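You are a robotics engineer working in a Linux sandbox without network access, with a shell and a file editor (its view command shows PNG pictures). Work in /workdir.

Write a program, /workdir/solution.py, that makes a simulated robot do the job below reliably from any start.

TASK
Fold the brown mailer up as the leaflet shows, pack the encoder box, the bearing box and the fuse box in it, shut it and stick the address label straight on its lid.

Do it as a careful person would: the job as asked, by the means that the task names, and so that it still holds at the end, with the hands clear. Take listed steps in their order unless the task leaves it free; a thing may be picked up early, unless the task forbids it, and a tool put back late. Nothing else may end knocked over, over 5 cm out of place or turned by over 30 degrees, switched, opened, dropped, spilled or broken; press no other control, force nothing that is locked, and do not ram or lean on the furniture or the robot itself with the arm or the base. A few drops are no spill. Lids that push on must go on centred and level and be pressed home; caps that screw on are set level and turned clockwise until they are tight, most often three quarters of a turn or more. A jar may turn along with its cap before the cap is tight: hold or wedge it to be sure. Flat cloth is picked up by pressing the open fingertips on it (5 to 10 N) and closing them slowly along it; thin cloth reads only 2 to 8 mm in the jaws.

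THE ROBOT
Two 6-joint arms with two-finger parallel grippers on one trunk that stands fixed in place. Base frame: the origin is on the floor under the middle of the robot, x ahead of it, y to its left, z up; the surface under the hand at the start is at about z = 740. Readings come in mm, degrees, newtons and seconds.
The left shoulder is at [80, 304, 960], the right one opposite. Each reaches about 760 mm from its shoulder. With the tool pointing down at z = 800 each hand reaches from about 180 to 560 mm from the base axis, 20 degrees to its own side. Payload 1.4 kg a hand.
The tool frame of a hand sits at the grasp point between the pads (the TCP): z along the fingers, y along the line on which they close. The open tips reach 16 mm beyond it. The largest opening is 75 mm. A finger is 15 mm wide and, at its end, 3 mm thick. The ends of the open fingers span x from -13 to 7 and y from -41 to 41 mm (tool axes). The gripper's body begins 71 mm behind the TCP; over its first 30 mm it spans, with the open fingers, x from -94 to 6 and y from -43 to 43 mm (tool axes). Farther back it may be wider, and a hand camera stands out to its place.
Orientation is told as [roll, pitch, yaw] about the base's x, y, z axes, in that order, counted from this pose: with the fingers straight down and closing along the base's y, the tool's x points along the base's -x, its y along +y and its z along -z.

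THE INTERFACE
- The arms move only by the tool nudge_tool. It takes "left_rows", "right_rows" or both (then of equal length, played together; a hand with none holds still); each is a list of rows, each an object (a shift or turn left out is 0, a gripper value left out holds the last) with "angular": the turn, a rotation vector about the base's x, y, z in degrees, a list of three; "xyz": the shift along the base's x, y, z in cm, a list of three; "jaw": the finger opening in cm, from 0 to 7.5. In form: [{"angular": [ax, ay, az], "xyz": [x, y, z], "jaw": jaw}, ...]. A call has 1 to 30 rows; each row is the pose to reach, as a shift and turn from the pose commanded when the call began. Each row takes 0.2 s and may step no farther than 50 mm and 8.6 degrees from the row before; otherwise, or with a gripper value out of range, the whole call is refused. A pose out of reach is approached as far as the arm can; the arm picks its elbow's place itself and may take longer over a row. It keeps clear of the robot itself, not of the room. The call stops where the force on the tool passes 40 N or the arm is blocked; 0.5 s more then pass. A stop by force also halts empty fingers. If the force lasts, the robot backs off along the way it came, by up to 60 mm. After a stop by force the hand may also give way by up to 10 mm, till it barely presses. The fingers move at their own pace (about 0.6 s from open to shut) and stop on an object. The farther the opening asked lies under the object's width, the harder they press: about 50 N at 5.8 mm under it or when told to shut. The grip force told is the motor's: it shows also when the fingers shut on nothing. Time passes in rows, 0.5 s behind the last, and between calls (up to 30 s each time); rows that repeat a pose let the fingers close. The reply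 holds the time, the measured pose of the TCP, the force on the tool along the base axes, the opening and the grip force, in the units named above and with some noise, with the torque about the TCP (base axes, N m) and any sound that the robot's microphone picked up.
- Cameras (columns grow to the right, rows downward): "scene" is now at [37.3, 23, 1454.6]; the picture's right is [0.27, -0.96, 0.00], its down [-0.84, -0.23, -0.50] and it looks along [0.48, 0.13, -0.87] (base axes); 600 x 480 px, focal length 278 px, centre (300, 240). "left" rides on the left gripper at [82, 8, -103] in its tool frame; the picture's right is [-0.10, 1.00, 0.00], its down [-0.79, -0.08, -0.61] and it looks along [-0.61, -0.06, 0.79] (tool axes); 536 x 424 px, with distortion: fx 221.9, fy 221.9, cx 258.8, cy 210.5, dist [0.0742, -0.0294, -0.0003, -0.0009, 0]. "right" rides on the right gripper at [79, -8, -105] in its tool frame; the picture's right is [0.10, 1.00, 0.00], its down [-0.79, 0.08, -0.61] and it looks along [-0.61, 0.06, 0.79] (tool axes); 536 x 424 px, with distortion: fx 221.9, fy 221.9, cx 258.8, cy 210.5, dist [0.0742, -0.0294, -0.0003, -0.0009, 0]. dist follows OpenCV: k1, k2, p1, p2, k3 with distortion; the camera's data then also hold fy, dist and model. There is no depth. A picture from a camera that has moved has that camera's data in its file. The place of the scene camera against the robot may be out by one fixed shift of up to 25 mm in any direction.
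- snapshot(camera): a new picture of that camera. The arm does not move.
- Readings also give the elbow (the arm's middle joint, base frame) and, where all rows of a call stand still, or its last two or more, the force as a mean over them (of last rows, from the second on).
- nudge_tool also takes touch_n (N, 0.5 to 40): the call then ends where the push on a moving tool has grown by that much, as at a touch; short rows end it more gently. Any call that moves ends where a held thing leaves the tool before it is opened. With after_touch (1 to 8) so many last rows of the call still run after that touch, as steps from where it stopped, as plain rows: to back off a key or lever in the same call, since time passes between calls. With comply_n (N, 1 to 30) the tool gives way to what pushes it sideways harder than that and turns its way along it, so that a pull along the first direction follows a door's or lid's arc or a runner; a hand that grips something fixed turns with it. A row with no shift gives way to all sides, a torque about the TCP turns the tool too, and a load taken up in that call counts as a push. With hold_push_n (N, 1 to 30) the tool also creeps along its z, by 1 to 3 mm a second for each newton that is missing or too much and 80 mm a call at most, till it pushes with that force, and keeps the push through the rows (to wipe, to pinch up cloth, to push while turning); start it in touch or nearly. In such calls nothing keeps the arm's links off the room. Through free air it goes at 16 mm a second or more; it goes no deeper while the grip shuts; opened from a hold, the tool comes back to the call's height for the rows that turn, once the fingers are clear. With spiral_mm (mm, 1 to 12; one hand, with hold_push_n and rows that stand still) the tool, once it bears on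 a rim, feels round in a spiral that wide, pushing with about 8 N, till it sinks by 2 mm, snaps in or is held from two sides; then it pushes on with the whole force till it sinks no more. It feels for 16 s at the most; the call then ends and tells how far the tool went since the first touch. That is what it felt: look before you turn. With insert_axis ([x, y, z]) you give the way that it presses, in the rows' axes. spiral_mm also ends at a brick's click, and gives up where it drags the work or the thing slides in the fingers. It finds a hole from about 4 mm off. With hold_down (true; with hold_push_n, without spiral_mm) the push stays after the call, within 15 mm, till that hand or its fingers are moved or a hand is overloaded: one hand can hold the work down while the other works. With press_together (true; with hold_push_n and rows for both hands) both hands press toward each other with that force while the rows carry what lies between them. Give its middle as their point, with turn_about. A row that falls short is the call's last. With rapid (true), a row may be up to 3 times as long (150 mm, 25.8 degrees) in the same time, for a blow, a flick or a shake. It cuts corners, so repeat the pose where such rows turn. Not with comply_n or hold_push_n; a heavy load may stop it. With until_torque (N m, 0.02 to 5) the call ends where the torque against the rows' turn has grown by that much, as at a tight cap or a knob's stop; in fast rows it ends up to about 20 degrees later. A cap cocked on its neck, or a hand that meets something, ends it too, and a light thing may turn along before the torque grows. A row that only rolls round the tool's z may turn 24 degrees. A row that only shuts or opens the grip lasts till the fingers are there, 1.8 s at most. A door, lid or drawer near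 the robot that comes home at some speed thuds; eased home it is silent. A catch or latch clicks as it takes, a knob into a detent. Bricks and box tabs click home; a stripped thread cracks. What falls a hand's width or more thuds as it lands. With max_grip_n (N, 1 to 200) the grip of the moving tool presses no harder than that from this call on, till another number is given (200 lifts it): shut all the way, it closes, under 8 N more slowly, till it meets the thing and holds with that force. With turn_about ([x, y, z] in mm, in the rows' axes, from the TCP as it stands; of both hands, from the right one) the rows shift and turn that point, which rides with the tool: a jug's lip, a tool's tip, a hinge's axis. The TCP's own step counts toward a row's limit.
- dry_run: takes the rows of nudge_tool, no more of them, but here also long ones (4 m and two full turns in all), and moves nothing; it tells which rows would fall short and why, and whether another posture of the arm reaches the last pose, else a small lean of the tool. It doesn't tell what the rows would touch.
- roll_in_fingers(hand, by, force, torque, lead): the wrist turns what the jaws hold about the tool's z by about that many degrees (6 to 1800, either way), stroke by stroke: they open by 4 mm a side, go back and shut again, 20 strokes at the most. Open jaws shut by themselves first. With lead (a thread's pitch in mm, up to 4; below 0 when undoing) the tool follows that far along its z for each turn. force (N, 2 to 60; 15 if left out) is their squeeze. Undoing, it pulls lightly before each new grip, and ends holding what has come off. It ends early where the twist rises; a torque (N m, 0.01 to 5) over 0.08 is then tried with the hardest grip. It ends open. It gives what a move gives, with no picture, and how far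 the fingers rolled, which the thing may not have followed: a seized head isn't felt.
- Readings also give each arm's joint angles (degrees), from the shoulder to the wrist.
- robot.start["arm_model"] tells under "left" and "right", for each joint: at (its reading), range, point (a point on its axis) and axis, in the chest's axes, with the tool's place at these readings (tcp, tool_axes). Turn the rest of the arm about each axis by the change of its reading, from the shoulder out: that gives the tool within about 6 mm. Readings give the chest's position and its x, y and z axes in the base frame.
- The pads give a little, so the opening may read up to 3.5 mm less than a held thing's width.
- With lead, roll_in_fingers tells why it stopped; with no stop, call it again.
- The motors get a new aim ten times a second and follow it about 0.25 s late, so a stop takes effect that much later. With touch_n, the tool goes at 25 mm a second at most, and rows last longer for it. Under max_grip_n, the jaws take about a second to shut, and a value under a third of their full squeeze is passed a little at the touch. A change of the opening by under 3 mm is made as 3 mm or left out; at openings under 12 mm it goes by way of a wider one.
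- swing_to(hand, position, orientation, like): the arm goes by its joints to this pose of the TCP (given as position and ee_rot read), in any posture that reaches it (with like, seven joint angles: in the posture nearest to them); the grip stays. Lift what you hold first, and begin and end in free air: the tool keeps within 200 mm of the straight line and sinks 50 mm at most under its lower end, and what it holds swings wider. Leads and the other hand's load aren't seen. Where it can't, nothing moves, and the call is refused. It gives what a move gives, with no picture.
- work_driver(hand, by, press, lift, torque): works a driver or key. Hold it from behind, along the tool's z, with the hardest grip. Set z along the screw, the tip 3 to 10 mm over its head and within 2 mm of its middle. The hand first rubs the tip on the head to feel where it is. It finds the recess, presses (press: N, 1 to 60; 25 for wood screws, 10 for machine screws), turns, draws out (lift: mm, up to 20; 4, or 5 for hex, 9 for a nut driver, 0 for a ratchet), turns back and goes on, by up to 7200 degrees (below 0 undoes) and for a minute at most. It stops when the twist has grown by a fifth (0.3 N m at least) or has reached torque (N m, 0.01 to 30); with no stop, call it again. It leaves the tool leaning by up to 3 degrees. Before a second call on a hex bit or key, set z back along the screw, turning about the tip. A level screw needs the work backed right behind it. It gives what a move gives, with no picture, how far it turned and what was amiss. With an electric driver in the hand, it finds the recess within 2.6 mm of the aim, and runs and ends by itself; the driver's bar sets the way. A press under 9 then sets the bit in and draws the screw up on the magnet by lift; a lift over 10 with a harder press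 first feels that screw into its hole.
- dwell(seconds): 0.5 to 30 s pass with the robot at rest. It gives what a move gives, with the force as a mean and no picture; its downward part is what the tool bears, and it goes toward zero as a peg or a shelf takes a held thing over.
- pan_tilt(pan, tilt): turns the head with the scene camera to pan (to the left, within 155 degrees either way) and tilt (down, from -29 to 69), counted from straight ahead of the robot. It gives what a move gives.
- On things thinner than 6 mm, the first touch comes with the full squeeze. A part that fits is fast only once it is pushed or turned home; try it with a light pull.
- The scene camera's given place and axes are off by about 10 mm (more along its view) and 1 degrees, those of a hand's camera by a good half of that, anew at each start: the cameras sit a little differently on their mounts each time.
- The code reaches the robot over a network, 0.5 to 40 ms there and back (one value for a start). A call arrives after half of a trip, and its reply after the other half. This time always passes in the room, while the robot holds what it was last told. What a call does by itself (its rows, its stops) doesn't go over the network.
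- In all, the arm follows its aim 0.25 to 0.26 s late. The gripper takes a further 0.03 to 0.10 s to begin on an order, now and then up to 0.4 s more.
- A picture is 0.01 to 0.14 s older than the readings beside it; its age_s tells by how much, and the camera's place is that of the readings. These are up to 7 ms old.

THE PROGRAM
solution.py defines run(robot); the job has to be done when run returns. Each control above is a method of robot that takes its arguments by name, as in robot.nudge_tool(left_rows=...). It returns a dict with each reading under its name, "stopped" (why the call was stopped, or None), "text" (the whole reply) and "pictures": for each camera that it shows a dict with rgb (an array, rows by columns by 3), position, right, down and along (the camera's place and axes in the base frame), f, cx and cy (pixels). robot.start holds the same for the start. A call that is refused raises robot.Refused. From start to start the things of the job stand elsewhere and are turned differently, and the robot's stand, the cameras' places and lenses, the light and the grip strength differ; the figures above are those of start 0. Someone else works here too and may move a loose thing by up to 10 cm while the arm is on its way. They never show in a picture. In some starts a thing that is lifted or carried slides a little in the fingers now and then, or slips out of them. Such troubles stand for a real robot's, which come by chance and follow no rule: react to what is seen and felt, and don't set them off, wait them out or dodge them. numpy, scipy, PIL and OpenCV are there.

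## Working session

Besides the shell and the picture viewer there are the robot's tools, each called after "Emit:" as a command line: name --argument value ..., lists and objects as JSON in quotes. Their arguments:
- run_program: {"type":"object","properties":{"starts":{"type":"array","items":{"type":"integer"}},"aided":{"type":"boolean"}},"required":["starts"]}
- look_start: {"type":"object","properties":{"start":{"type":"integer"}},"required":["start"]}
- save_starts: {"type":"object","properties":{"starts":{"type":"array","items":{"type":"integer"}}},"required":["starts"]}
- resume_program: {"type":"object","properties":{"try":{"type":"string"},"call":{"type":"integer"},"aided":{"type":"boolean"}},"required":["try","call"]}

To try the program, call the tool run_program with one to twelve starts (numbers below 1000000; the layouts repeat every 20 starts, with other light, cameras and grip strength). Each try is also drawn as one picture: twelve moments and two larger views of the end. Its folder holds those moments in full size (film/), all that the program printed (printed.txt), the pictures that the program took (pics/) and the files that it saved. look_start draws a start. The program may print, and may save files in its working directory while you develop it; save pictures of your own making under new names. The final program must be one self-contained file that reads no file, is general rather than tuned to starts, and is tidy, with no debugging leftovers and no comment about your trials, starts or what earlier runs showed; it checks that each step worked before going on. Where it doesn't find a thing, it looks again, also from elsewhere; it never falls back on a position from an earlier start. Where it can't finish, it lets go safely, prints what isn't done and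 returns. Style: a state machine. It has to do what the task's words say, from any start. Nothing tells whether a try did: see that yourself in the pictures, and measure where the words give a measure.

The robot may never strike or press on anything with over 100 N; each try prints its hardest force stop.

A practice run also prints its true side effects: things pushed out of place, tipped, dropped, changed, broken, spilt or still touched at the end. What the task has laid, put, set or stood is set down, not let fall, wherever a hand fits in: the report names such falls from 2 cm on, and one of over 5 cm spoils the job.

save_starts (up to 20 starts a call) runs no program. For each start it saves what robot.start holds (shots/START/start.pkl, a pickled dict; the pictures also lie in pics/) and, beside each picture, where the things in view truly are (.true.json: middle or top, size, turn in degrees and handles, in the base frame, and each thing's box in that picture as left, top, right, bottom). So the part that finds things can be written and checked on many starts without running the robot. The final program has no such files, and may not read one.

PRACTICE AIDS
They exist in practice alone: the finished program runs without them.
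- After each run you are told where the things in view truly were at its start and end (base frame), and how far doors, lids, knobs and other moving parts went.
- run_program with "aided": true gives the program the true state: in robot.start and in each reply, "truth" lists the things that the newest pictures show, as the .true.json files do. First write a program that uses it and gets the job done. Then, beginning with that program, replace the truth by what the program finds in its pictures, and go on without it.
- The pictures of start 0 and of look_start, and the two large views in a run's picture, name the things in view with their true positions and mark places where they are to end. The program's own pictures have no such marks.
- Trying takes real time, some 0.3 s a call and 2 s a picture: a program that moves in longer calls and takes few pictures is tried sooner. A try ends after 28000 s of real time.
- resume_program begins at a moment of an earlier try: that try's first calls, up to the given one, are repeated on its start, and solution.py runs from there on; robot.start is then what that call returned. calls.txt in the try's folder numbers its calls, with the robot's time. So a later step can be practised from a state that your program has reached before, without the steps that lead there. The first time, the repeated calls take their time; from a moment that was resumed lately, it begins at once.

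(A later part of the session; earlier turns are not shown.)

```bash
cd /workdir; cat src/i_job.py
```

```text
# ------------------------------------------------------------------- the job

class Work:
    """A piece of work on the mailer: the place that suits it, how it is done, how it leaves the creases, and its test.

    An outcome gives (angle, spread) for each crease that changes; mishaps are the outcomes of its known failures."""

    def __init__(self, name, home, act, outcome=(), done=None, mishaps=()):
        self.name, self.home, self.act, self.done = name, np.array(home, float), act, done
        self.outcome, self.mishaps = dict(outcome), mishaps

    def after(self, mailer, outcome=None):
        outcome = self.outcome if outcome is None else outcome
        return mailer.bent({name: angle for name, (angle, _) in outcome.items() if angle is not None})


def side_works(s):
    name, home = SIDES[s > 0], (405, 85, 90 * s)
    ears = lambda angle, spread: {("ear", s, e): (angle, spread) for e in (-1, 1)}
    chain = lambda *angles: {(part, s): each for part, each in zip(("outer", "top", "inner"), angles)}
    walls = {FRONT: (None, 5), BACK: (None, 5)}
    return [
        Work(f"turn the {name} ears in", home, functools.partial(prepare_side, s=s), {**ears(53, 14), ("inner", s): (14, 6), **walls},
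             lambda m: min(m["ear", s, -1], m["ear", s, 1]) >= EAR_TURNED and m["inner", s] >= CRACKED),
        Work(f"roll the {name} side in", home, functools.partial(roll_side, s=s), {**chain((88, 3), (86, 2), (94, 2)), **ears(88, 1), **walls},
             lambda m: m["outer", s] > 80 and m["inner", s] > 80, [{**chain((50, 18), (45, 22), (30, 22)), **ears(58, 8), **walls}])]


FLAT, OPEN = (375, 55, 0), (375, 50, -50)
FOLDS = [
    Work("crack the tuck flap", FLAT, functools.partial(crack, flap="tuck"), {"tuck": (19, 7)}, lambda m: m["tuck"] > 10),
    Work("crack the front wall", FLAT, functools.partial(crack, flap=FRONT), {FRONT: (17, 7)}, lambda m: m[FRONT] > 10),
    Work("raise the back wall", FLAT, raise_back, {BACK: (58, 12), "lid": (1, 8), "tuck": (None, 5)}, lambda m: m[BACK] > 38,
         [{BACK: (1, 8), "lid": (60, 15), "tuck": (None, 10)}]),
    Work("raise the front wall", FLAT, raise_front, {FRONT: (53, 10), BACK: (None, 3)}, lambda m: m[FRONT] > 38),
    *side_works(-1), *side_works(1),
    Work("set the walls upright", FLAT, set_walls, {FRONT: (87, 6), BACK: (90, 5), "lid": (2, 4)}, lambda m: m[BACK] > 85 and m[FRONT] > 74),
    *[Work(f"fold the {SIDES[s > 0]} wing", (380, 55, -87), functools.partial(fold_wing, s=s),
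           {("wing", s): (92, 7), "lid": (0, 7), FRONT: (90, 3)}, lambda m, s=s: m["wing", s] > 85) for s in (1, -1)],
    Work("open the lid", OPEN, open_lid, {"lid": (-38, 10), "tuck": (None, 6)}, lambda m: m["lid"] < -25),
    Work("bend the tuck flap", OPEN, bend_tuck, {"lid": (-57, 7), "tuck": (64, 9)}, lambda m: m["lid"] < -45 and m["tuck"] > 52)]
SHUT = {"lid": (91, 3), "tuck": (88, 1), ("wing", -1): (89, 1), ("wing", 1): (89, 1)}
WORK_ZONE = np.array([380.0, 85.0])
PACK_LEANS = (18, 15, 22, 26, 30)
CALIBRATION_VIEWS = [(0, 0, 0, 290), (-45, 0, -25, 230), (-100, 15, 0, 290), (-90, -30, -15, 200), (-20, -35, 0, 230),
                     (30, 0, -15, 260), (0, -10, 10, 190)]          # yaw, two tilts and the distance

STATES = ("survey", "calibrate", "clear", "centre", "fold", "pack", "shut", "label", "smooth")


class Job:
    """A state machine: each state does one thing, checks it and returns the next state."""

    MOST_TRIES = 5

    def __init__(self, robot):
        self.rig = Rig(robot)
        self.state, self.fold_number, self.tries = "survey", 0, collections.Counter()
        self.sightings, self.packed, self.unsure = [], [], None

    def run(self):
        while self.state != "done":
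            step = self.state, self.fold_number, len(self.packed)
            self.tries[step] += 1
            if self.tries[step] > self.MOST_TRIES:
                return self.give_up()
            try:
                self.state = getattr(self, self.state)()
            except (Trouble, self.rig.robot.Refused) as trouble:
                print(f"{self.state}: {trouble}")
                self.recover()
        self.park()
        print("The mailer is folded, packed, shut and labelled.")

    # ---- states

    def survey(self):
        rig = self.rig
        rig.play({arm: line(arm.goal, parked(arm), jaw=75) for arm in rig.arms.values()})
        rig.take(rig.robot.pan_tilt(pan=0, tilt=(60, 52, 68)[self.tries["survey", 0, 0] % 3 - 1]))
        view = rig.overview()
        rig.white = view.table_colour(np.array([440, 0, TABLE]), (130, 450))
        view.balance(rig.white)
        blank = find_blank(view)
        if not blank:
            raise Trouble("the mailer is not to be seen")
        rig.mailer = Fit([view], blank, doubts(8, 4)).mailer
        self.map_table(view)
        return "calibrate"

    def calibrate(self):
        self.sight_blank()
        self.map_table(self.rig.overview())
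        return "clear"

    def clear(self):
        """Puts the boxes that lie in the way, or badly for packing, aside."""
        for name in sorted(GOODS, key=lambda name: np.linalg.norm(self.find_box(name).place[:2] - WORK_ZONE), reverse=True):
            self.put_aside(name)
        return "centre"

    def centre(self):
        """Brings the blank into the arms' best reach and calibrates them once more there."""
        before = self.rig.mailer.place
        self.bring(FOLDS)
        if np.abs(self.rig.mailer.place - before).max() > 20:
            self.sight_blank()
        return "fold"

    def fold(self):
        work = FOLDS[self.fold_number]
        if not work.done(self.rig.mailer):
            self.perform(FOLDS[self.fold_number:])
        if not work.done(self.rig.mailer):
            raise Trouble(f"failed to {work.name}")
        self.fold_number += 1
        return "fold" if self.fold_number < len(FOLDS) else "pack"

    def pack(self):
        rig, name = self.rig, list(GOODS)[len(self.packed)]
        level = sum(GOODS[other][2] for other in self.packed)
        if name in rig.table.boxes or not self.lies_inside(name, level):
            self.put_in(name, level)
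        self.packed.append(name)
        return "pack" if len(self.packed) < len(GOODS) else "shut"

    def put_in(self, name, level):
        rig = self.rig
        work = lambda grip: Work("pack", OPEN, functools.partial(pack, grip=grip, width=GOODS[name][1], level=level))
        self.bring([work(box_grip(PACK_LEANS[0], 8)), self.closing()])
        grips = [box_grip(lean, 8) for lean in PACK_LEANS]
        grips = [grip for grip in grips if work_cost(rig, work(grip).act, rig.mailer, rig.mailer.place[None])[0] < HOPELESS]
        if not self.box_poses(self.find_box(name), grips):
            self.put_aside(name)
        grip = self.pick(name, grips)
        self.observe([rig.mailer], [rig.right])
        work(grip).act(rig, rig.mailer)
        self.watch({"lid": 3, "tuck": 2, ("wing", -1): 3, ("wing", 1): 3})
        if not self.lies_inside(name, level):
            raise Trouble(f"the {name} is not in the mailer")

    def shut(self):
        for s in (-1, 1):
            if self.rig.mailer["wing", s] > 95:
                self.perform([Work("ease the wing", OPEN, functools.partial(ease_wing, s=s), {("wing", s): (89, 6)})])
        self.bring([self.closing()])
        self.perform([Work("shut the lid", OPEN, shut, SHUT, mishaps=[{"lid": (43, 15), "tuck": (57, 15)}])], False)
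        if self.rig.mailer["lid"] < 84:
            raise Trouble("the lid is not shut")
        return "label"

    def label(self):
        rig = self.rig
        self.watch(arms=())
        side = self.label_side()
        for _ in range(3):
            label = self.find_label()
            pose = label.pose * label_grip(40, side)
            rig.reach(rig.right, pose.shifted(-70 * pose.R[:, 2]), 36, settle=2)
            seen = find_label(rig.look(rig.right))
            if seen and np.linalg.norm(seen.pose.p - label.pose.p) < 15:
                break
        else:
            raise Trouble("the label is not where it was seen")
        take_label(rig, seen, side)
        self.observe([rig.mailer], [rig.left])
        lay_label(rig, rig.mailer, side)
        return "smooth"

    def smooth(self):
        self.watch()
        self.park(self.rig.right)
        smooth_label(self.rig, self.rig.mailer)
        return "done"

    # ---- seeing

    def map_table(self, view):
        boxes = {name: box for name in GOODS if (box := find_box(view, name))}
        label = find_label(view)
        if not label:
            raise Trouble("the label is not to be seen")
        self.rig.table = Table(view, self.rig.mailer, label, boxes)

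    def sight_blank(self):
        """Calibrates the arms and the scene camera by views of the flat blank."""
        rig, views = self.rig, []
        self.park()
        blank = self.fitted([rig.overview()], [rig.mailer], {}).mailer
        for arm in rig.arms.values():
            s, own = -arm.link.sign, []
            for yaw, roll, pitch, distance in CALIBRATION_VIEWS:
                axes = turn([roll * s, pitch, 0]) @ turn(Z * s * yaw) @ FINGERS_DOWN
                rig.reach(arm, vantage(rig, arm, blank.pose([0, 30, 0]), axes, distance), 75, settle=2)
                own.append(rig.look(arm))
            self.park(arm)
            if not self.sightings:
                arm.white = np.median([view.table_colour(blank.pose.p, (250, 250)) for view in own], 0)
                for view in own:
                    view.balance(arm.white)
            views += [(arm, view) for view in own]
        overview = rig.overview()
        rig.mailer = self.fitted([overview], [blank], {}).mailer
        if np.abs(rig.mailer.place - blank.place).max() > 4:
            raise Trouble("the mailer was moved meanwhile")
        for doubt in ((12, 4), (4, 1))[bool(self.sightings):]:
            fresh = []
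            for arm, view in views:
                view.pose, view.doubt = arm.camera(view.joints, arm.errors), np.repeat(doubt, 3).astype(float)
                fresh.append(Sighting(arm, view, blank))
            fresh = [sighting for sighting in fresh if sighting.sound]
            if min(sum(sighting.arm is arm for sighting in fresh) for arm in rig.arms.values()) < 3:
                raise Trouble("the hands' cameras see too little of the blank")
            blank = calibrate(list(rig.arms.values()), self.sightings + fresh)
        self.sightings += fresh
        overview.doubt = np.repeat((6, 0.4) if rig.head else (15, 1.0), 3)
        rig.mailer, rig.head = blank, Fit([overview], blank, doubts()).views[0].pose

    def fitted(self, views, guesses, spreads, shift=3.0):
        """The best fit from some guesses; if none suits the pictures, from farther afield."""
        for widen in (1, 12):
            fits = []
            for guess in guesses:
                bent = {panel.name: 0.8 for panel, angle in zip(PANELS, guess.angles) if angle}
                fits.append(Fit(views, guess, doubts(min(shift * widen, 45), min(shift * widen / 2.5, 15), bent | spreads)))
            fit = max(fits, key=lambda fit: fit.merit)
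            if fit.agreeing > 0.5 * fit.expected:
                return fit
        if fit.agreeing < 0.3 * fit.expected:
            raise Trouble("the mailer does not look as it should")
        return fit

    def observe(self, guesses, arms, spreads=(), shift=3.0):
        """Finds the mailer anew, and the loose boxes too."""
        rig = self.rig
        overview = rig.overview()
        overview.doubt = np.repeat([3, 0.25], 3)
        self.views = [rig.look(arm) for arm in arms] + [overview]
        rig.mailer = self.fitted(self.views, guesses, dict(spreads), shift).mailer
        boxes = {name: find_box(overview, name, near=box.pose.p) or box for name, box in rig.table.boxes.items()}
        rig.table.update(rig.table.label, boxes)

    def watch(self, spreads=(), guesses=None, shift=3.0, arms=None):
        """Takes the free hands to where they see the mailer from either side, and observes it."""
        rig = self.rig
        guesses = guesses or [rig.mailer]
        arms = [arm for arm in rig.arms.values() if not len(arm.load)] if arms is None else arms
        middle = guesses[0].locate(CORNERS, CORNER_PANEL).mean(0)
        for arm in sorted(arms, key=lambda arm: arm.goal.p[2]):
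            rig.reach(arm, vantage(rig, arm, middle, facing(63 * arm.link.sign, 27), 380), settle=1)
            if arm.stopped:
                rig.resync(arm)
        self.observe(guesses, arms, spreads, shift)

    def search(self, arm, finder, centres):
        """Looks for a thing with the scene camera, then with a hand's from place to place."""
        rig = self.rig
        self.park()
        if found := finder(rig.overview()):
            return found
        for centre in centres:
            heading = np.degrees(np.arctan2(*(centre - arm.link.root[:2])[::-1]))
            rig.reach(arm, vantage(rig, arm, np.r_[centre, TABLE], facing(heading, 5), 300), settle=2)
            if found := finder(rig.look(arm)):
                return found
        raise Trouble("a thing is nowhere to be seen")

    def find_box(self, name, anew=False):
        table = self.rig.table
        if anew or name not in table.boxes:
            centres = np.array([(x, y) for y in (300, 100, 480) for x in (270, 450, 600)], float)
            table.update(table.label, table.boxes | {name: self.search(self.rig.left, lambda view: find_box(view, name), centres)})
        return table.boxes[name]

    def find_label(self):
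        table = self.rig.table
        centres = np.array([(x, y) for y in (-300, -480, -130) for x in (350, 550)], float)
        table.update(self.search(self.rig.right, find_label, centres), table.boxes)
        return table.label

    def lies_inside(self, name, level):
        rig = self.rig
        stack = rig.mailer.pose(STACK + Z * level)
        boxes = [find_box(view, name, stack[2], stack) for view in self.views]
        if not any(boxes):
            rig.reach(rig.left, vantage(rig, rig.left, stack, facing(rig.mailer.place[2], -5), 260), settle=2)
            boxes = [find_box(rig.look(rig.left), name, stack[2], stack)]
        return any(box and (np.abs(rig.mailer.pose.inv()(box.pose.p)[:2]) < (55, 30)).all() for box in boxes)

    # ---- moving things

    def park(self, *arms):
        for arm in arms or self.rig.arms.values():
            if np.linalg.norm(arm.goal.p - parked(arm).p) > 30:
                self.rig.reach(arm, parked(arm))

    def place_cost(self, works, places):
        """How badly places suit the first work, and a little how they suit those that could follow there."""
        rig, first, mailer = self.rig, works[0], self.rig.mailer
        off = places - first.home
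        near = np.abs(wrap(off[:, 2])) < 36
        cost = np.where(near, 1.5 * np.linalg.norm(off[:, :2], axis=1) + 10 * np.abs(wrap(off[:, 2])), 10 * HOPELESS)
        for work in works:
            if abs(work.home[2] - first.home[2]) > 10:
                break
            more = work_cost(rig, work.act, mailer, places[near])
            mailer = work.after(mailer)
            more += shape_cost(rig.table, mailer, places[near])
            cost[near] += more if work is first else np.minimum(more, 4 * REGRIP)
        return cost

    def bring(self, works):
        """Moves the mailer, grip by grip, to where the works go well."""
        rig = self.rig
        for _ in range(12):
            mailer = rig.mailer
            here = (self.place_cost(works, mailer.place[None]) + shape_cost(rig.table, mailer, mailer.place[None]))[0]
            if here < 2 * REGRIP:
                return
            cost, grip, places = way_to(rig, mailer, self.place_cost(works, PLACES))
            if isinstance(grip, WallGrip) and here > cost + REGRIP / 2:
                self.park(rig.other(grip.arm))
            place = grip.slide(mailer, places) if grip and here > cost + REGRIP / 2 else None
            if place is None:
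                if here >= HOPELESS:
                    raise Trouble(f"there is no place to {works[0].name}")
                return
            rig.mailer = Mailer(place, mailer.angles)
            self.watch({FRONT: 6, BACK: 5} if mailer[FRONT] > 32 else {}, shift=10)
        raise Trouble("the mailer does not come into place")

    def perform(self, works, move=True):
        """Does the first of some works where it goes well, and sees how it came out."""
        rig, work = self.rig, works[0]
        if move:
            self.bring(works)
        sketch, before = Sketch(work.act, rig.mailer), rig.mailer
        side, pose, jaw = sketch.first
        arm = rig.arms[side]
        if not getattr(sketch, rig.other(arm).side).steps:
            self.park(rig.other(arm))
        rig.reach(arm, pose, jaw, settle=1)
        self.observe([before], [arm])
        if np.abs(rig.mailer.place - before.place).max() > 8:
            raise Trouble("the mailer has been moved")
        before, outcomes = rig.mailer, [work.outcome, *work.mishaps]
        guesses = [work.after(before, outcome) for outcome in outcomes] + [before]
        spreads = {name: spread for outcome in outcomes[::-1] for name, (_, spread) in outcome.items()}
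        self.unsure = guesses, spreads
        work.act(rig, before)
        rig.mailer = guesses[0]
        self.watch(spreads, guesses, 6)
        self.unsure = None

    def box_poses(self, box, grips):
        """The grips by which the left hand can lift a box, each with the tool's pose."""
        arm, ends = self.rig.left, (box.pose, box.pose * Pose(R=turn(Z * 180)))
        poses = [(grip, end * grip) for grip in grips for end in ends]
        return [(grip, pose) for grip, pose in poses
                if min(arm.margin(pose), arm.margin(pose.shifted(60 * Z))) > 3 and trunk_gap(pose(BULK)) > 0]

    def pick(self, name, grips):
        """Lifts a box, after a close look at it, by the first of some grips that can; returns the grip."""
        rig, arm = self.rig, self.rig.left
        for _ in range(4):
            box = self.find_box(name)
            if not (poses := self.box_poses(box, grips)):
                break
            grip, pose = poses[0]
            rig.reach(arm, pose.shifted(60 * Z), 75, settle=2)
            seen = find_box(rig.look(arm), name, near=box.pose.p)
            if not seen:
                self.find_box(name, True)
                continue
            others = {other: each for other, each in rig.table.boxes.items() if other != name}
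            rig.table.update(rig.table.label, others | {name: seen})
            if np.linalg.norm(seen.pose.p - box.pose.p) < 15 and (poses := self.box_poses(seen, [grip])):
                rig.table.update(rig.table.label, others)
                self.taken_at = min((each for _, each in poses), key=lambda each: np.linalg.norm(each.minus(pose)))
                take_box(rig, seen, self.taken_at)
                return grip
        raise Trouble(f"the {name} cannot be taken")

    def spot_for(self, name, grip):
        """The best place for a box to wait that a grip reaches, and by how much it beats the box's own."""
        rig, box, table = self.rig, self.find_box(name), self.rig.table
        spots = np.mgrid[250:640:15, 150:620:15].reshape(2, -1).T.astype(float)
        radial = np.degrees(np.arctan2(*(spots - rig.left.link.root[:2]).T[::-1]))
        places = np.vstack([box.place, box.place + [0, 0, 180], np.c_[spots, radial]])
        rim = placed(places, np.mgrid[-1:1:3j, -1:1:3j, 0:1].reshape(3, -1).T * (box.size + [0, 30, 0]) / 2 + Z * TABLE)
        boxes = table.boxes
        table.update(table.label, {other: each for other, each in boxes.items() if other != name})
        room = table.clearance(rim).min(1)
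        table.update(table.label, boxes)
        off_card = cdist(places[:, :2], rig.mailer.locate(SKIN, SKIN_PANEL)[:, :2]).min(1) - 60
        spare = lambda grip: reach_left(rig.left, [grip.shifted(Z * (TABLE + up)) for up in (0, 60)], places)
        cost = (np.maximum(410 - np.linalg.norm(places[:, :2] - WORK_ZONE, axis=1), 0)
                + 300 * (shortfall(spare(box_grip(PACK_LEANS[0], 8)) - 3, 6) + shortfall(table.support(rim).min(1), 20)))
        cost[2:] += (40 + 300 * (shortfall(room, 20) + shortfall(off_card, 20)) + HOPELESS * (spare(grip) < 4))[2:]
        return places[2 + cost[2:].argmin()], cost[:2].min() - cost[2:].min()

    def put_aside(self, name):
        """Moves a box to a better place to wait, if there is one."""
        rig = self.rig
        grips = [box_grip(lean, 5) for lean in (10, 20, 0, -10, 30, -20, 38, -30, -38, 45)]
        if not (poses := self.box_poses(self.find_box(name), grips)):
            raise Trouble(f"the {name} is out of reach")
        place, gain = self.spot_for(name, poses[0][0])
        if gain > 0:
            spot = Block(GOODS[name], place)
            grip = self.pick(name, [grip for grip in grips if self.box_poses(spot, [grip])])
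            pose = self.box_poses(spot, [grip])[0][1]
            rig.reach(rig.left, pose.shifted(45 * Z))
            leave_box(rig, pose.shifted(-3 * Z), spot.size[1], 22, 55)
            rig.table.update(rig.table.label, rig.table.boxes | {name: spot})

    def label_side(self):
        """The side of the right hand's camera with which it can both take and lay the label."""
        rig = self.rig

        def cost(side):
            pose = rig.table.label.pose * label_grip(40, side)
            spare = min(rig.right.margin(pose), rig.right.margin(pose.shifted(-70 * pose.R[:, 2])))
            laying = functools.partial(lay_label, camera_side=side)
            return work_cost(rig, laying, rig.mailer, rig.mailer.place[None])[0] + 4000 * shortfall(spare, 7)

        return min((-1, 1), key=cost)

    def closing(self):
        """All that is done once the mailer is shut and can no longer be moved."""
        side = self.label_side()

        def act(rig, mailer):
            shut(rig, mailer)
            lay_label(rig, mailer, side)
            smooth_label(rig, mailer)

        return Work("shut and label it", OPEN, act)

    # ---- when things go wrong

    def free_hands(self):
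        """Lets go of the mailer and draws the hands back from it; a box in the hand goes back to where it lay."""
        rig, left = self.rig, self.rig.left
        if left.width < 30:
            left.load = np.zeros((0, 3))
        for arm in rig.arms.values():
            pose = arm.pose
            if pose.p[2] < TABLE + 190:
                width = None if len(arm.load) else min(arm.width + 20 * (arm.width > 0.3), 75)
                back = pose.shifted(45 * Z - 25 * pose.R[:, 2])
                with contextlib.suppress(Trouble, rig.robot.Refused):
                    rig.play({arm: [Step(pose, width)] * 2 + line(pose, back, mm=12)}, **({} if len(arm.load) else {"max_grip_n": 200}))
        if len(left.load):
            rig.reach(left, self.taken_at.shifted(40 * Z))
            leave_box(rig, self.taken_at, left.width, 20, 55)

    def recover(self):
        """Frees the hands and finds the mailer again."""
        if self.rig.head:
            guesses, spreads = self.unsure or ([self.rig.mailer], {})
            with contextlib.suppress(Trouble, self.rig.robot.Refused):
                self.free_hands()
                self.watch(spreads, guesses, 12)
                self.unsure = None

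    def give_up(self):
        print("Not done:", self.state)


def run(robot):
    Job(robot).run()
```

```bash
cd /workdir; cat src/c_camera.py src/d_mailer.py src/e_fit.py
```

```text
# ------------------------------------------------------------------- cameras

CARD_WARMTH = 0.28      # by how much log(red / blue) of the card exceeds the table's


class View:
    """A picture with its lens and the pose of its camera. Colours are told against the table's, once that is given."""

    def __init__(self, picture, white=np.ones(3)):
        self.rgb = np.asarray(picture["rgb"])
        u, _, v = np.linalg.svd(np.column_stack([picture["right"], picture["down"], picture["along"]]))
        self.pose = Pose(picture["position"], u @ v)
        self.f = np.array([picture["f"], picture.get("fy", picture["f"])], float)
        self.c = np.array([picture["cx"], picture["cy"]], float)
        self.dist = np.array(picture.get("dist", np.zeros(5)), float)
        self.open = np.ones(self.rgb.shape[:2], np.float32)
        self.doubt = np.array([1.2] * 3 + [0.2] * 3)                # of the camera's pose: mm and degrees
        self.balance(white)

    def balance(self, white):
        self.soft = (cv2.GaussianBlur(self.rgb.astype(np.float32), (0, 0), 0.8) + 1) / white.astype(np.float32)
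        self.light = self.soft.mean(-1)
        self.tint = np.log(self.soft[..., 0] / self.soft[..., 2]) / CARD_WARMTH       # 0 on the table, 1 on the card
        self.brown = self.soft[..., 0] - self.soft[..., 2]
        self.shade = self.light / np.percentile(self.light[::4, ::4], 85)

    def table_colour(self, centre, reach):
        """The colour of the table, from a patch around a point that shows both it and the card."""
        patch = centre + np.mgrid[-1:1:60j, -1:1:60j, 0:1].reshape(3, -1).T * [*reach, 0]
        pixels = self.project(patch)
        pixels = pixels[self.sees(patch, pixels) & (sample(self.open, pixels, 0) == 1)]
        colours = sample(cv2.GaussianBlur(self.rgb.astype(np.float32), (0, 0), 1.2) + 1, pixels)
        colours = colours[colours.sum(1) > 0.6 * np.percentile(colours.sum(1), 80)]
        warmth, levels = np.log(colours[:, 0] / colours[:, 2]), np.arange(-0.3, 0.8, 0.01)
        share = lambda level, width: (np.abs(warmth - level[:, None]) < width).mean(1)
        level = levels[(share(levels, 0.025) * share(levels + CARD_WARMTH, 0.06)).argmax()]
        colour = np.median(colours[np.abs(warmth - level) < 0.05], 0)
        return colour / colour.mean()

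    def hide(self, cloud, margin):
        """Marks the part of the picture that a convex thing covers."""
        ahead = (cloud - self.pose.p) @ self.pose.R[:, 2] > 5
        if ahead.sum() >= 3:
            hull = cv2.convexHull(np.clip(self.project(cloud[ahead]), -3000, 3000).astype(np.int32))
            cv2.fillConvexPoly(self.open, hull, 0)
            cv2.polylines(self.open, [hull], True, 0, 2 * margin)

    def card(self):
        """At half size: 1 where the picture shows card, -1 where it shows something else, 0 where it cannot tell."""
        vote = np.clip(3 * self.tint - 1.5, -1, 1) * np.clip(self.shade * 6 - 0.8, 0, 1) * self.open
        vote[self.tint > 3.2] = 0
        return vote[::2, ::2]

    def at(self, pose):
        other = copy.copy(self)
        other.pose = pose
        return other

    def project(self, points):
        local = (np.asarray(points, float) - self.pose.p) @ self.pose.R
        depth = np.maximum(local[..., 2], 1.0)
        x, y = local[..., 0] / depth, local[..., 1] / depth
        r2 = np.minimum(x * x + y * y, 2.6)
        k1, k2, p1, p2, k3 = self.dist
        gain = 1 + r2 * (k1 + r2 * (k2 + r2 * k3))
        return np.stack([x * gain + 2 * p1 * x * y + p2 * (r2 + 2 * x * x),
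                         y * gain + p1 * (r2 + 2 * y * y) + 2 * p2 * x * y], -1) * self.f + self.c

    def rays(self, pixels):
        pixels = np.asarray(pixels, float)
        lens = np.array([[self.f[0], 0, self.c[0]], [0, self.f[1], self.c[1]], [0, 0, 1]])
        flat = cv2.undistortPointsIter(pixels.reshape(-1, 1, 2), lens, self.dist, None, None, (3, 30, 1e-6))
        flat = flat.reshape(pixels.shape)
        return np.concatenate([flat, np.ones_like(flat[..., :1])], -1) @ self.pose.R.T

    def on_level(self, pixels, z):
        rays = self.rays(pixels)
        return self.pose.p + rays * (z - self.pose.p[2]) / rays[..., 2:]

    def inside(self, pixels, border=3):
        height, width = self.light.shape
        return ((pixels >= border) & (pixels < [width - border, height - border])).all(-1)

    def sees(self, points, pixels):
        local = (points - self.pose.p) @ self.pose.R
        return self.inside(pixels) & (local[..., 2] > 0.55 * np.linalg.norm(local, axis=-1))


def sample(image, pixels, outside=np.nan):
    pixels = np.asarray(pixels, np.float32)
    grid = pixels if pixels.ndim == 3 else pixels[None]
    values = cv2.remap(image, grid[..., 0], grid[..., 1], cv2.INTER_LINEAR, borderValue=(outside,) * 4)
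    return values if pixels.ndim == 3 else values[0]



# ---------------------------------------------------------------- the mailer
# Its frame lies in the middle of its floor's upper face: x along its length, y toward the lid.
# Panels are drawn where they lie in the flat blank; -1 names its left side and +1 its right.

TABLE, CARD = 740.0, 3.0
HALF_DEPTH, HALF_LENGTH, WALL = 46.5, 88.2, 73.0
EAR_HINGE, WING_HINGE, INNER_HINGE, INNER_END = 85.0, 77.0, 168.1, 239.5
LID_HINGE, TUCK_HINGE = 119.4, 209.1
EAR = [(85, 49.7), (123, 49.7), (126.7, 53.5), (126.7, 102), (101.5, 116.5), (85, 117.7)]
WING = [(77, 122), (90, 124), (105, 130), (120, 140), (133, 153), (140.7, 161), (140.7, 180.5), (77, 202.5)]


class Panel:
    def __init__(self, name, parent, hinge, out, outline):
        self.name, self.parent = name, parent
        self.hinge = np.array([*hinge, -CARD / 2])
        self.out = np.array(out, float)
        self.outline = np.array(outline, float)
        if cv2.contourArea(self.outline.astype(np.float32), True) < 0:
            self.outline = self.outline[::-1]


def across(half):
    """An outline that is the same left and right."""
    return half + [(-x, y) for x, y in half[::-1]]


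def side_panels(s):
    strip = lambda half: [(s * x, y) for x, y in half] + [(s * x, -y) for x, y in half[::-1]]
    return [
        Panel(("outer", s), "floor", (s * HALF_LENGTH, 0), s * X, strip([(88.2, 48), (161.5, 48)])),
        Panel(("top", s), ("outer", s), (s * 161.2, 0), s * X, strip([(161.2, 44), (168.1, 43.7)])),
        Panel(("inner", s), ("top", s), (s * INNER_HINGE, 0), s * X,
              strip([(168.1, 43.6), (239.4, 41.1), (239.4, 9), (243, 7)])),
        Panel(("ear", s, -1), ("wall", -1), (s * EAR_HINGE, 0), s * X, [(s * x, -y) for x, y in EAR]),
        Panel(("ear", s, 1), ("wall", 1), (s * EAR_HINGE, 0), s * X, [(s * x, y) for x, y in EAR]),
        Panel(("wing", s), "lid", (s * WING_HINGE, 0), s * X, [(s * x, y) for x, y in WING])]


PANELS = [
    Panel("floor", None, (0, 0), X, across([(88.2, -46.5), (88.2, 46.5)])),
    Panel(("wall", -1), "floor", (0, -HALF_DEPTH), -Y, across([(85, -46.5), (85, -119), (11, -119), (8, -111), (1, -108)])),
    Panel(("wall", 1), "floor", (0, HALF_DEPTH), Y, across([(85, 46.5), (85, 119.4)])),
    Panel("lid", ("wall", 1), (0, LID_HINGE), Y, across([(77.4, 119.4), (77.4, 209.6)])),
    Panel("tuck", "lid", (0, TUCK_HINGE), Y, across([(72, 209.1), (71, 257), (69, 264), (64, 271), (57, 275)])),
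] + side_panels(-1) + side_panels(1)
FRONT, BACK = ("wall", -1), ("wall", 1)
INDEX = {panel.name: i for i, panel in enumerate(PANELS)}


def rim_samples(spacing=4.0, phase=0.5):
    """Points on the panels' borders, the outward direction at each and the panel it belongs to."""
    points, outward, owner = [], [], []
    for i, panel in enumerate(PANELS):
        for a, b in zip(panel.outline, np.roll(panel.outline, -1, 0)):
            n = int(np.linalg.norm(b - a) / spacing) + (phase == 0)
            for k in range(n):
                points.append([*(a + (b - a) * (k + phase) / n), -CARD / 2])
                outward.append(unit([b[1] - a[1], a[0] - b[0], 0]))
                owner.append(i)
    return np.array(points), np.array(outward), np.array(owner)


def panel_map():
    """For each half millimetre of the flat blank, the panel there, or -1."""
    chart = np.full((1200, 1200), -1, np.int16)
    for i, panel in enumerate(PANELS):
        cv2.fillPoly(chart, [np.round((panel.outline + 300) * 32).astype(np.int32)], i, shift=4)
    return chart


RIM, RIM_OUT, RIM_PANEL = rim_samples()
CORNERS, _, CORNER_PANEL = rim_samples(45.0, 0.0)
PANEL_MAP = panel_map()
GRID = np.argwhere(PANEL_MAP[::36, ::36] >= 0) * 36
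SKIN = np.vstack([RIM[::3], np.c_[GRID[:, ::-1] / 2 - 300, np.full(len(GRID), -CARD / 2)]])
SKIN_PANEL = np.r_[RIM_PANEL[::3], PANEL_MAP[tuple(GRID.T)]]


class Mailer:
    """Where the mailer lies and how far each of its creases is bent."""

    def __init__(self, place, angles=None):
        self.place = np.array(place, float)
        self.angles = np.zeros(len(PANELS)) if angles is None else np.array(angles, float)
        self.pose = flat_pose(place[0], place[1], TABLE + CARD, place[2])
        self.frames = [self.pose]
        for panel, angle in zip(PANELS[1:], self.angles[1:]):
            R = turn(np.array([panel.out[1], -panel.out[0], 0]) * angle)
            self.frames.append(self.frames[INDEX[panel.parent]] * Pose(panel.hinge - R @ panel.hinge, R))
        self.origins = np.array([frame.p for frame in self.frames])
        self.axes = np.array([frame.R for frame in self.frames])

    def __getitem__(self, name):
        return self.angles[INDEX[name]]

    def frame(self, name):
        return self.frames[INDEX[name]]

    def bent(self, changes):
        angles = self.angles.copy()
        for name, angle in changes.items():
            angles[INDEX[name]] = angle
        return Mailer(self.place, angles)

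    def locate(self, points, owners):
        return self.origins[owners] + np.einsum("nij,nj->ni", self.axes[owners], points)

    def skin(self):
        """Points all over what stands up from the table."""
        points = self.locate(SKIN, SKIN_PANEL)
        return points[points[:, 2] > TABLE + 2 * CARD]

    def changed(self, change):
        return Mailer(self.place + change[:3], self.angles + change[3:])

    def silhouette(self, view):
        """The pixels that it covers, at half size."""
        mask = np.zeros_like(view.light[::2, ::2], np.uint8)
        pixels = np.round(np.clip(view.project(self.locate(CORNERS, CORNER_PANEL)), -4000, 4000) * 8).astype(np.int32)
        for i in range(len(PANELS)):
            cv2.fillPoly(mask, [pixels[CORNER_PANEL == i]], 1, shift=4)
        return mask > 0

    def covers(self, eye, rays, faces=(0, -CARD)):
        """Which rays from the eye meet the card."""
        start = np.einsum("pij,pi->pj", self.axes, eye - self.origins)[:, None]
        way = rays @ self.axes
        hit = np.zeros(len(rays), bool)
        for z in faces:
            reach = (z - start[..., 2]) / (way[..., 2] + 1e-9)
            cell = np.clip((start[..., :2] + way[..., :2] * reach[..., None] + 300) * 2 + 0.5, 0, 1199).astype(int)
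            hit |= ((PANEL_MAP[cell[..., 1], cell[..., 0]] == np.arange(len(PANELS))[:, None]) & (reach > 0)).any(0)
        return hit


class Contour:
    """The points at which a view should see the card against something else."""

    def __init__(self, view, mailer):
        axes = mailer.axes[RIM_PANEL]
        eye = np.einsum("nij,ni->nj", axes, view.pose.p - mailer.origins[RIM_PANEL]) - RIM
        face = -np.sign(eye[:, 2] * (eye * RIM_OUT).sum(1))
        points = RIM + Z * face[:, None] * CARD / 2
        world = mailer.locate(points, RIM_PANEL)
        pixels = view.project(world)
        tangent = view.project(mailer.locate(points + np.cross(Z, RIM_OUT), RIM_PANEL)) - pixels
        normal = unit(np.c_[-tangent[:, 1], tangent[:, 0]] + 1e-9)
        inward = view.project(mailer.locate(points - 0.2 * RIM_OUT - Z * face[:, None] * 0.2, RIM_PANEL)) - pixels
        normal *= -np.sign((normal * inward).sum(1, keepdims=True))
        free = sample(view.open, pixels, 0) == 1
        keep = np.nonzero(view.sees(world, pixels) & free & (np.linalg.norm(tangent, axis=1) > 0.12))[0]
        for gap in (2.0, 5.0):
            if len(keep):
                keep = keep[~mailer.covers(view.pose.p, view.rays(pixels[keep] + gap * normal[keep]))]
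        self.index, self.points, self.owners = keep, points[keep], RIM_PANEL[keep]
        self.pixels, self.normal = pixels[keep], normal[keep]
        self.weight = np.minimum(np.linalg.norm(tangent[keep], axis=1), 1) ** 0.5

    def select(self, chosen):
        for name, values in list(vars(self).items()):
            setattr(self, name, values[chosen])
        return self

    def match(self, view, reach):
        """Moves each pixel to the nearby border of the card's colour, and drops those that find none."""
        offsets = np.arange(-reach - 2, reach + 2.01, 0.5)
        strips = self.pixels[:, None] + self.normal[:, None] * offsets[:, None]
        brown, tint, shade, free = (sample(image, strips, 0) for image in (view.brown, view.tint, view.shade, view.open))
        step = brown[:, :-6] - brown[:, 6:]
        strength = np.clip(tint[:, :-8], 0, 1) - np.clip(tint[:, 8:], 0, 1)
        strength[(np.minimum(free[:, 8:], free[:, :-8]) < 1) | (shade[:, 8:] < 0.3)] = 0
        best = (strength * (1 - 0.3 * (offsets[4:-4] / (reach + 1)) ** 2)).argmax(1)
        step = np.where(np.abs(np.arange(step.shape[1]) - 1 - best[:, None]) <= 4, step, 0)
        weight = np.maximum(step - 0.7 * step.max(1, keepdims=True), 0) + 1e-9
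        self.pixels = self.pixels + self.normal * ((weight * offsets[3:-3]).sum(1) / weight.sum(1))[:, None]
        return self.select(strength[np.arange(len(best)), best] > 0.4)

    def misses(self, view, mailer):
        return ((view.project(mailer.locate(self.points, self.owners)) - self.pixels) * self.normal).sum(1)


# ------------------------------------------------- fitting it to the pictures

PIXEL_NOISE = 2.0       # of one border point, allowing for the errors that its neighbours share


def doubts(shift=0.0, yaw=0.0, angles=()):
    """The spread of the mailer's place and of the named creases' angles."""
    doubt = np.r_[shift, shift, yaw, np.zeros(len(PANELS))]
    for name in angles:
        doubt[3 + INDEX[name]] = angles[name]
    return doubt


def slopes(function, x, step=0.05):
    value = function(x)
    return value, np.column_stack([(function(x + step * way) - value) / step for way in np.eye(len(x))])


def robust_step(misses, J, x, spread, scale):
    """The change of x that best removes the misses, outliers aside, and the information it rests on."""
    change = np.zeros(len(x))
    for _ in range(6):
        weight = 1 / (1 + ((misses + J @ change) / scale) ** 2)
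        information = J.T @ (J * weight[:, None])
        change = -np.linalg.solve(information + np.diag(spread ** -2.0), J.T @ (misses * weight) + x / spread ** 2)
    return change, information


class Fit:
    """Lays the mailer onto some views, each unknown held near its guess by its spread."""

    def __init__(self, views, guess, doubt):
        self.given, self.guess, self.free = views, guess, np.nonzero(doubt)[0]
        self.spread = np.concatenate([doubt[self.free]] + [view.doubt for view in views])
        self.x, self.votes = np.zeros(len(self.spread)), [view.card() for view in views]
        self.search()
        for reach in (9, 6, 4, 3):
            self.refine(reach)
        self.mailer, self.views = self.state(self.x)
        self.merit = self.score(self.x)

    def state(self, x):
        change = np.zeros(3 + len(PANELS))
        change[self.free] = x[:len(self.free)]
        nudges = x[len(self.free):].reshape(-1, 6)
        return self.guess.changed(change), [v.at(v.pose.nudged(six)) for v, six in zip(self.given, nudges)]

    def score(self, x):
        """How much card the silhouettes hold, less a charge for straying from the guess."""
        mailer, views = self.state(x)
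        held = sum(vote[mailer.silhouette(view)].sum() for vote, view in zip(self.votes, views))
        return held - 5 * ((x / self.spread) ** 2).sum()

    def search(self):
        """Tries the doubtful unknowns one by one for the best score."""
        best = self.score(self.x)
        for share in (0.8, 0.4, 0.2, 0.1):
            for i in np.nonzero(self.spread * share > 0.7)[0]:
                tries = [self.x + np.eye(len(self.x))[i] * self.spread[i] * share * k for k in (-3, -2, -1, 1, 2, 3)]
                scores = [self.score(x) for x in tries]
                if max(scores) > best:
                    best, self.x = max(scores), tries[int(np.argmax(scores))]

    def refine(self, reach):
        mailer, views = self.state(self.x)
        expected = [Contour(view, mailer) for view in views]
        self.expected = sum(len(c.index) for c in expected) + 1
        self.contours = [c.match(view, reach) for c, view in zip(expected, views)]

        def misses(x):
            mailer, views = self.state(x)
            return np.concatenate([c.misses(v, mailer) * c.weight for c, v in zip(self.contours, views)]) / PIXEL_NOISE

        value, J = slopes(misses, self.x)
        change, self.information = robust_step(value, J, self.x, self.spread, reach / 4 / PIXEL_NOISE)
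        self.x = self.x + change
        self.agreeing = int((np.abs(value + J @ change) * PIXEL_NOISE < 1).sum())

    def spread_left(self):
        """How uncertain the mailer's place and angles still are."""
        variance = np.diag(np.linalg.inv(self.information + np.diag(self.spread ** -2.0)))
        left = np.zeros(3 + len(PANELS))
        left[self.free] = np.sqrt(variance[:len(self.free)])
        return left


# --------------------------------------------------------------- calibration

FINGER_CORNERS = np.array([[5.1, -39.6, 16], [5.1, 39.6, 16]])      # the open fingers' points as their camera sees them


def find_fingertip(view, near):
    """The pixel of a dark finger's point near an expected pixel, or NaN."""
    x0, y0 = np.round(near).astype(int) - [30, 35]
    patch = cv2.resize(view.light[y0:y0 + 75, x0:x0 + 60], None, fx=4, fy=4, interpolation=cv2.INTER_CUBIC)
    dark, bright = np.percentile(patch[-40:], 15), np.percentile(patch[:60], 50)
    labels = cv2.connectedComponents((patch < (dark + bright) / 2).astype(np.uint8))[1]
    roots = labels[-1][labels[-1] > 0]
    if bright > 1.8 * dark and len(roots):
        ys, xs = np.nonzero(labels == np.bincount(roots).argmax())
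        top = ys.min()
        if top >= 4 and np.ptp(xs[ys < top + 30]) <= 70:
            return (np.array([xs[ys < top + 8].mean(), top - 0.5]) + 0.5) / 4 - 0.5 + [x0, y0]
    return np.full(2, np.nan)


class Sighting:
    """Where a hand's camera was against the flat blank, and how well the picture tells it."""

    def __init__(self, arm, view, blank):
        self.arm, self.joints, self.view, self.blank = arm, view.joints, view, blank
        fit = Fit([view], blank, doubts())
        self.camera = blank.pose.inv() * fit.views[0].pose
        self.sound = fit.agreeing > max(70, 0.6 * fit.expected)
        spread = np.linalg.inv(fit.information + 1e-4 * np.eye(6)) + np.diag([0.3] * 3 + [0.06] * 3) ** 2
        self.weight = np.linalg.cholesky(np.linalg.inv(spread)).T
        expected = view.at(arm.mount.nudged(arm.errors[12:])).project(FINGER_CORNERS)
        self.tips = np.array([find_fingertip(view, pixel) for pixel in expected])

    def misses(self, errors, blank):
        tips = self.view.at(self.arm.mount.nudged(errors[12:])).project(FINGER_CORNERS) - self.tips
        pose = self.arm.camera(self.joints, errors).minus(blank.pose * self.camera)
        return np.r_[self.weight @ pose, np.nan_to_num(tips).ravel() / 1.5]


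def calibrate(arms, sightings):
    """Sets the arms' errors to agree with the sightings; returns the blank as the last of them shows it."""
    blanks = list(dict.fromkeys(s.blank for s in sightings))
    spread = np.r_[np.tile(ERROR_SPREAD, len(arms)), np.tile([30, 30, 10], len(blanks))]
    cut = len(arms) * len(USUAL_ERRORS)
    errors = lambda x: dict(zip(arms, x[:cut].reshape(len(arms), -1) + USUAL_ERRORS))
    laid = lambda x: {blank: Mailer(blank.place + change) for blank, change in zip(blanks, x[cut:].reshape(-1, 3))}

    def misses(x):
        each, where = errors(x), laid(x)
        return np.concatenate([s.misses(each[s.arm], where[s.blank]) for s in sightings])

    x = np.zeros(len(spread))
    for scale in (50, 10, 3, 2):
        value, J = slopes(misses, x)
        x = x + robust_step(value, J, x, spread, scale)[0]
    for arm in arms:
        arm.errors = errors(x)[arm]
        arm.goal = arm.pose
    for sighting, miss in zip(sightings, misses(x).reshape(len(sightings), -1)):
        sighting.miss = np.sqrt(np.mean(miss[:6] ** 2))
    return laid(x)[sightings[-1].blank]
```

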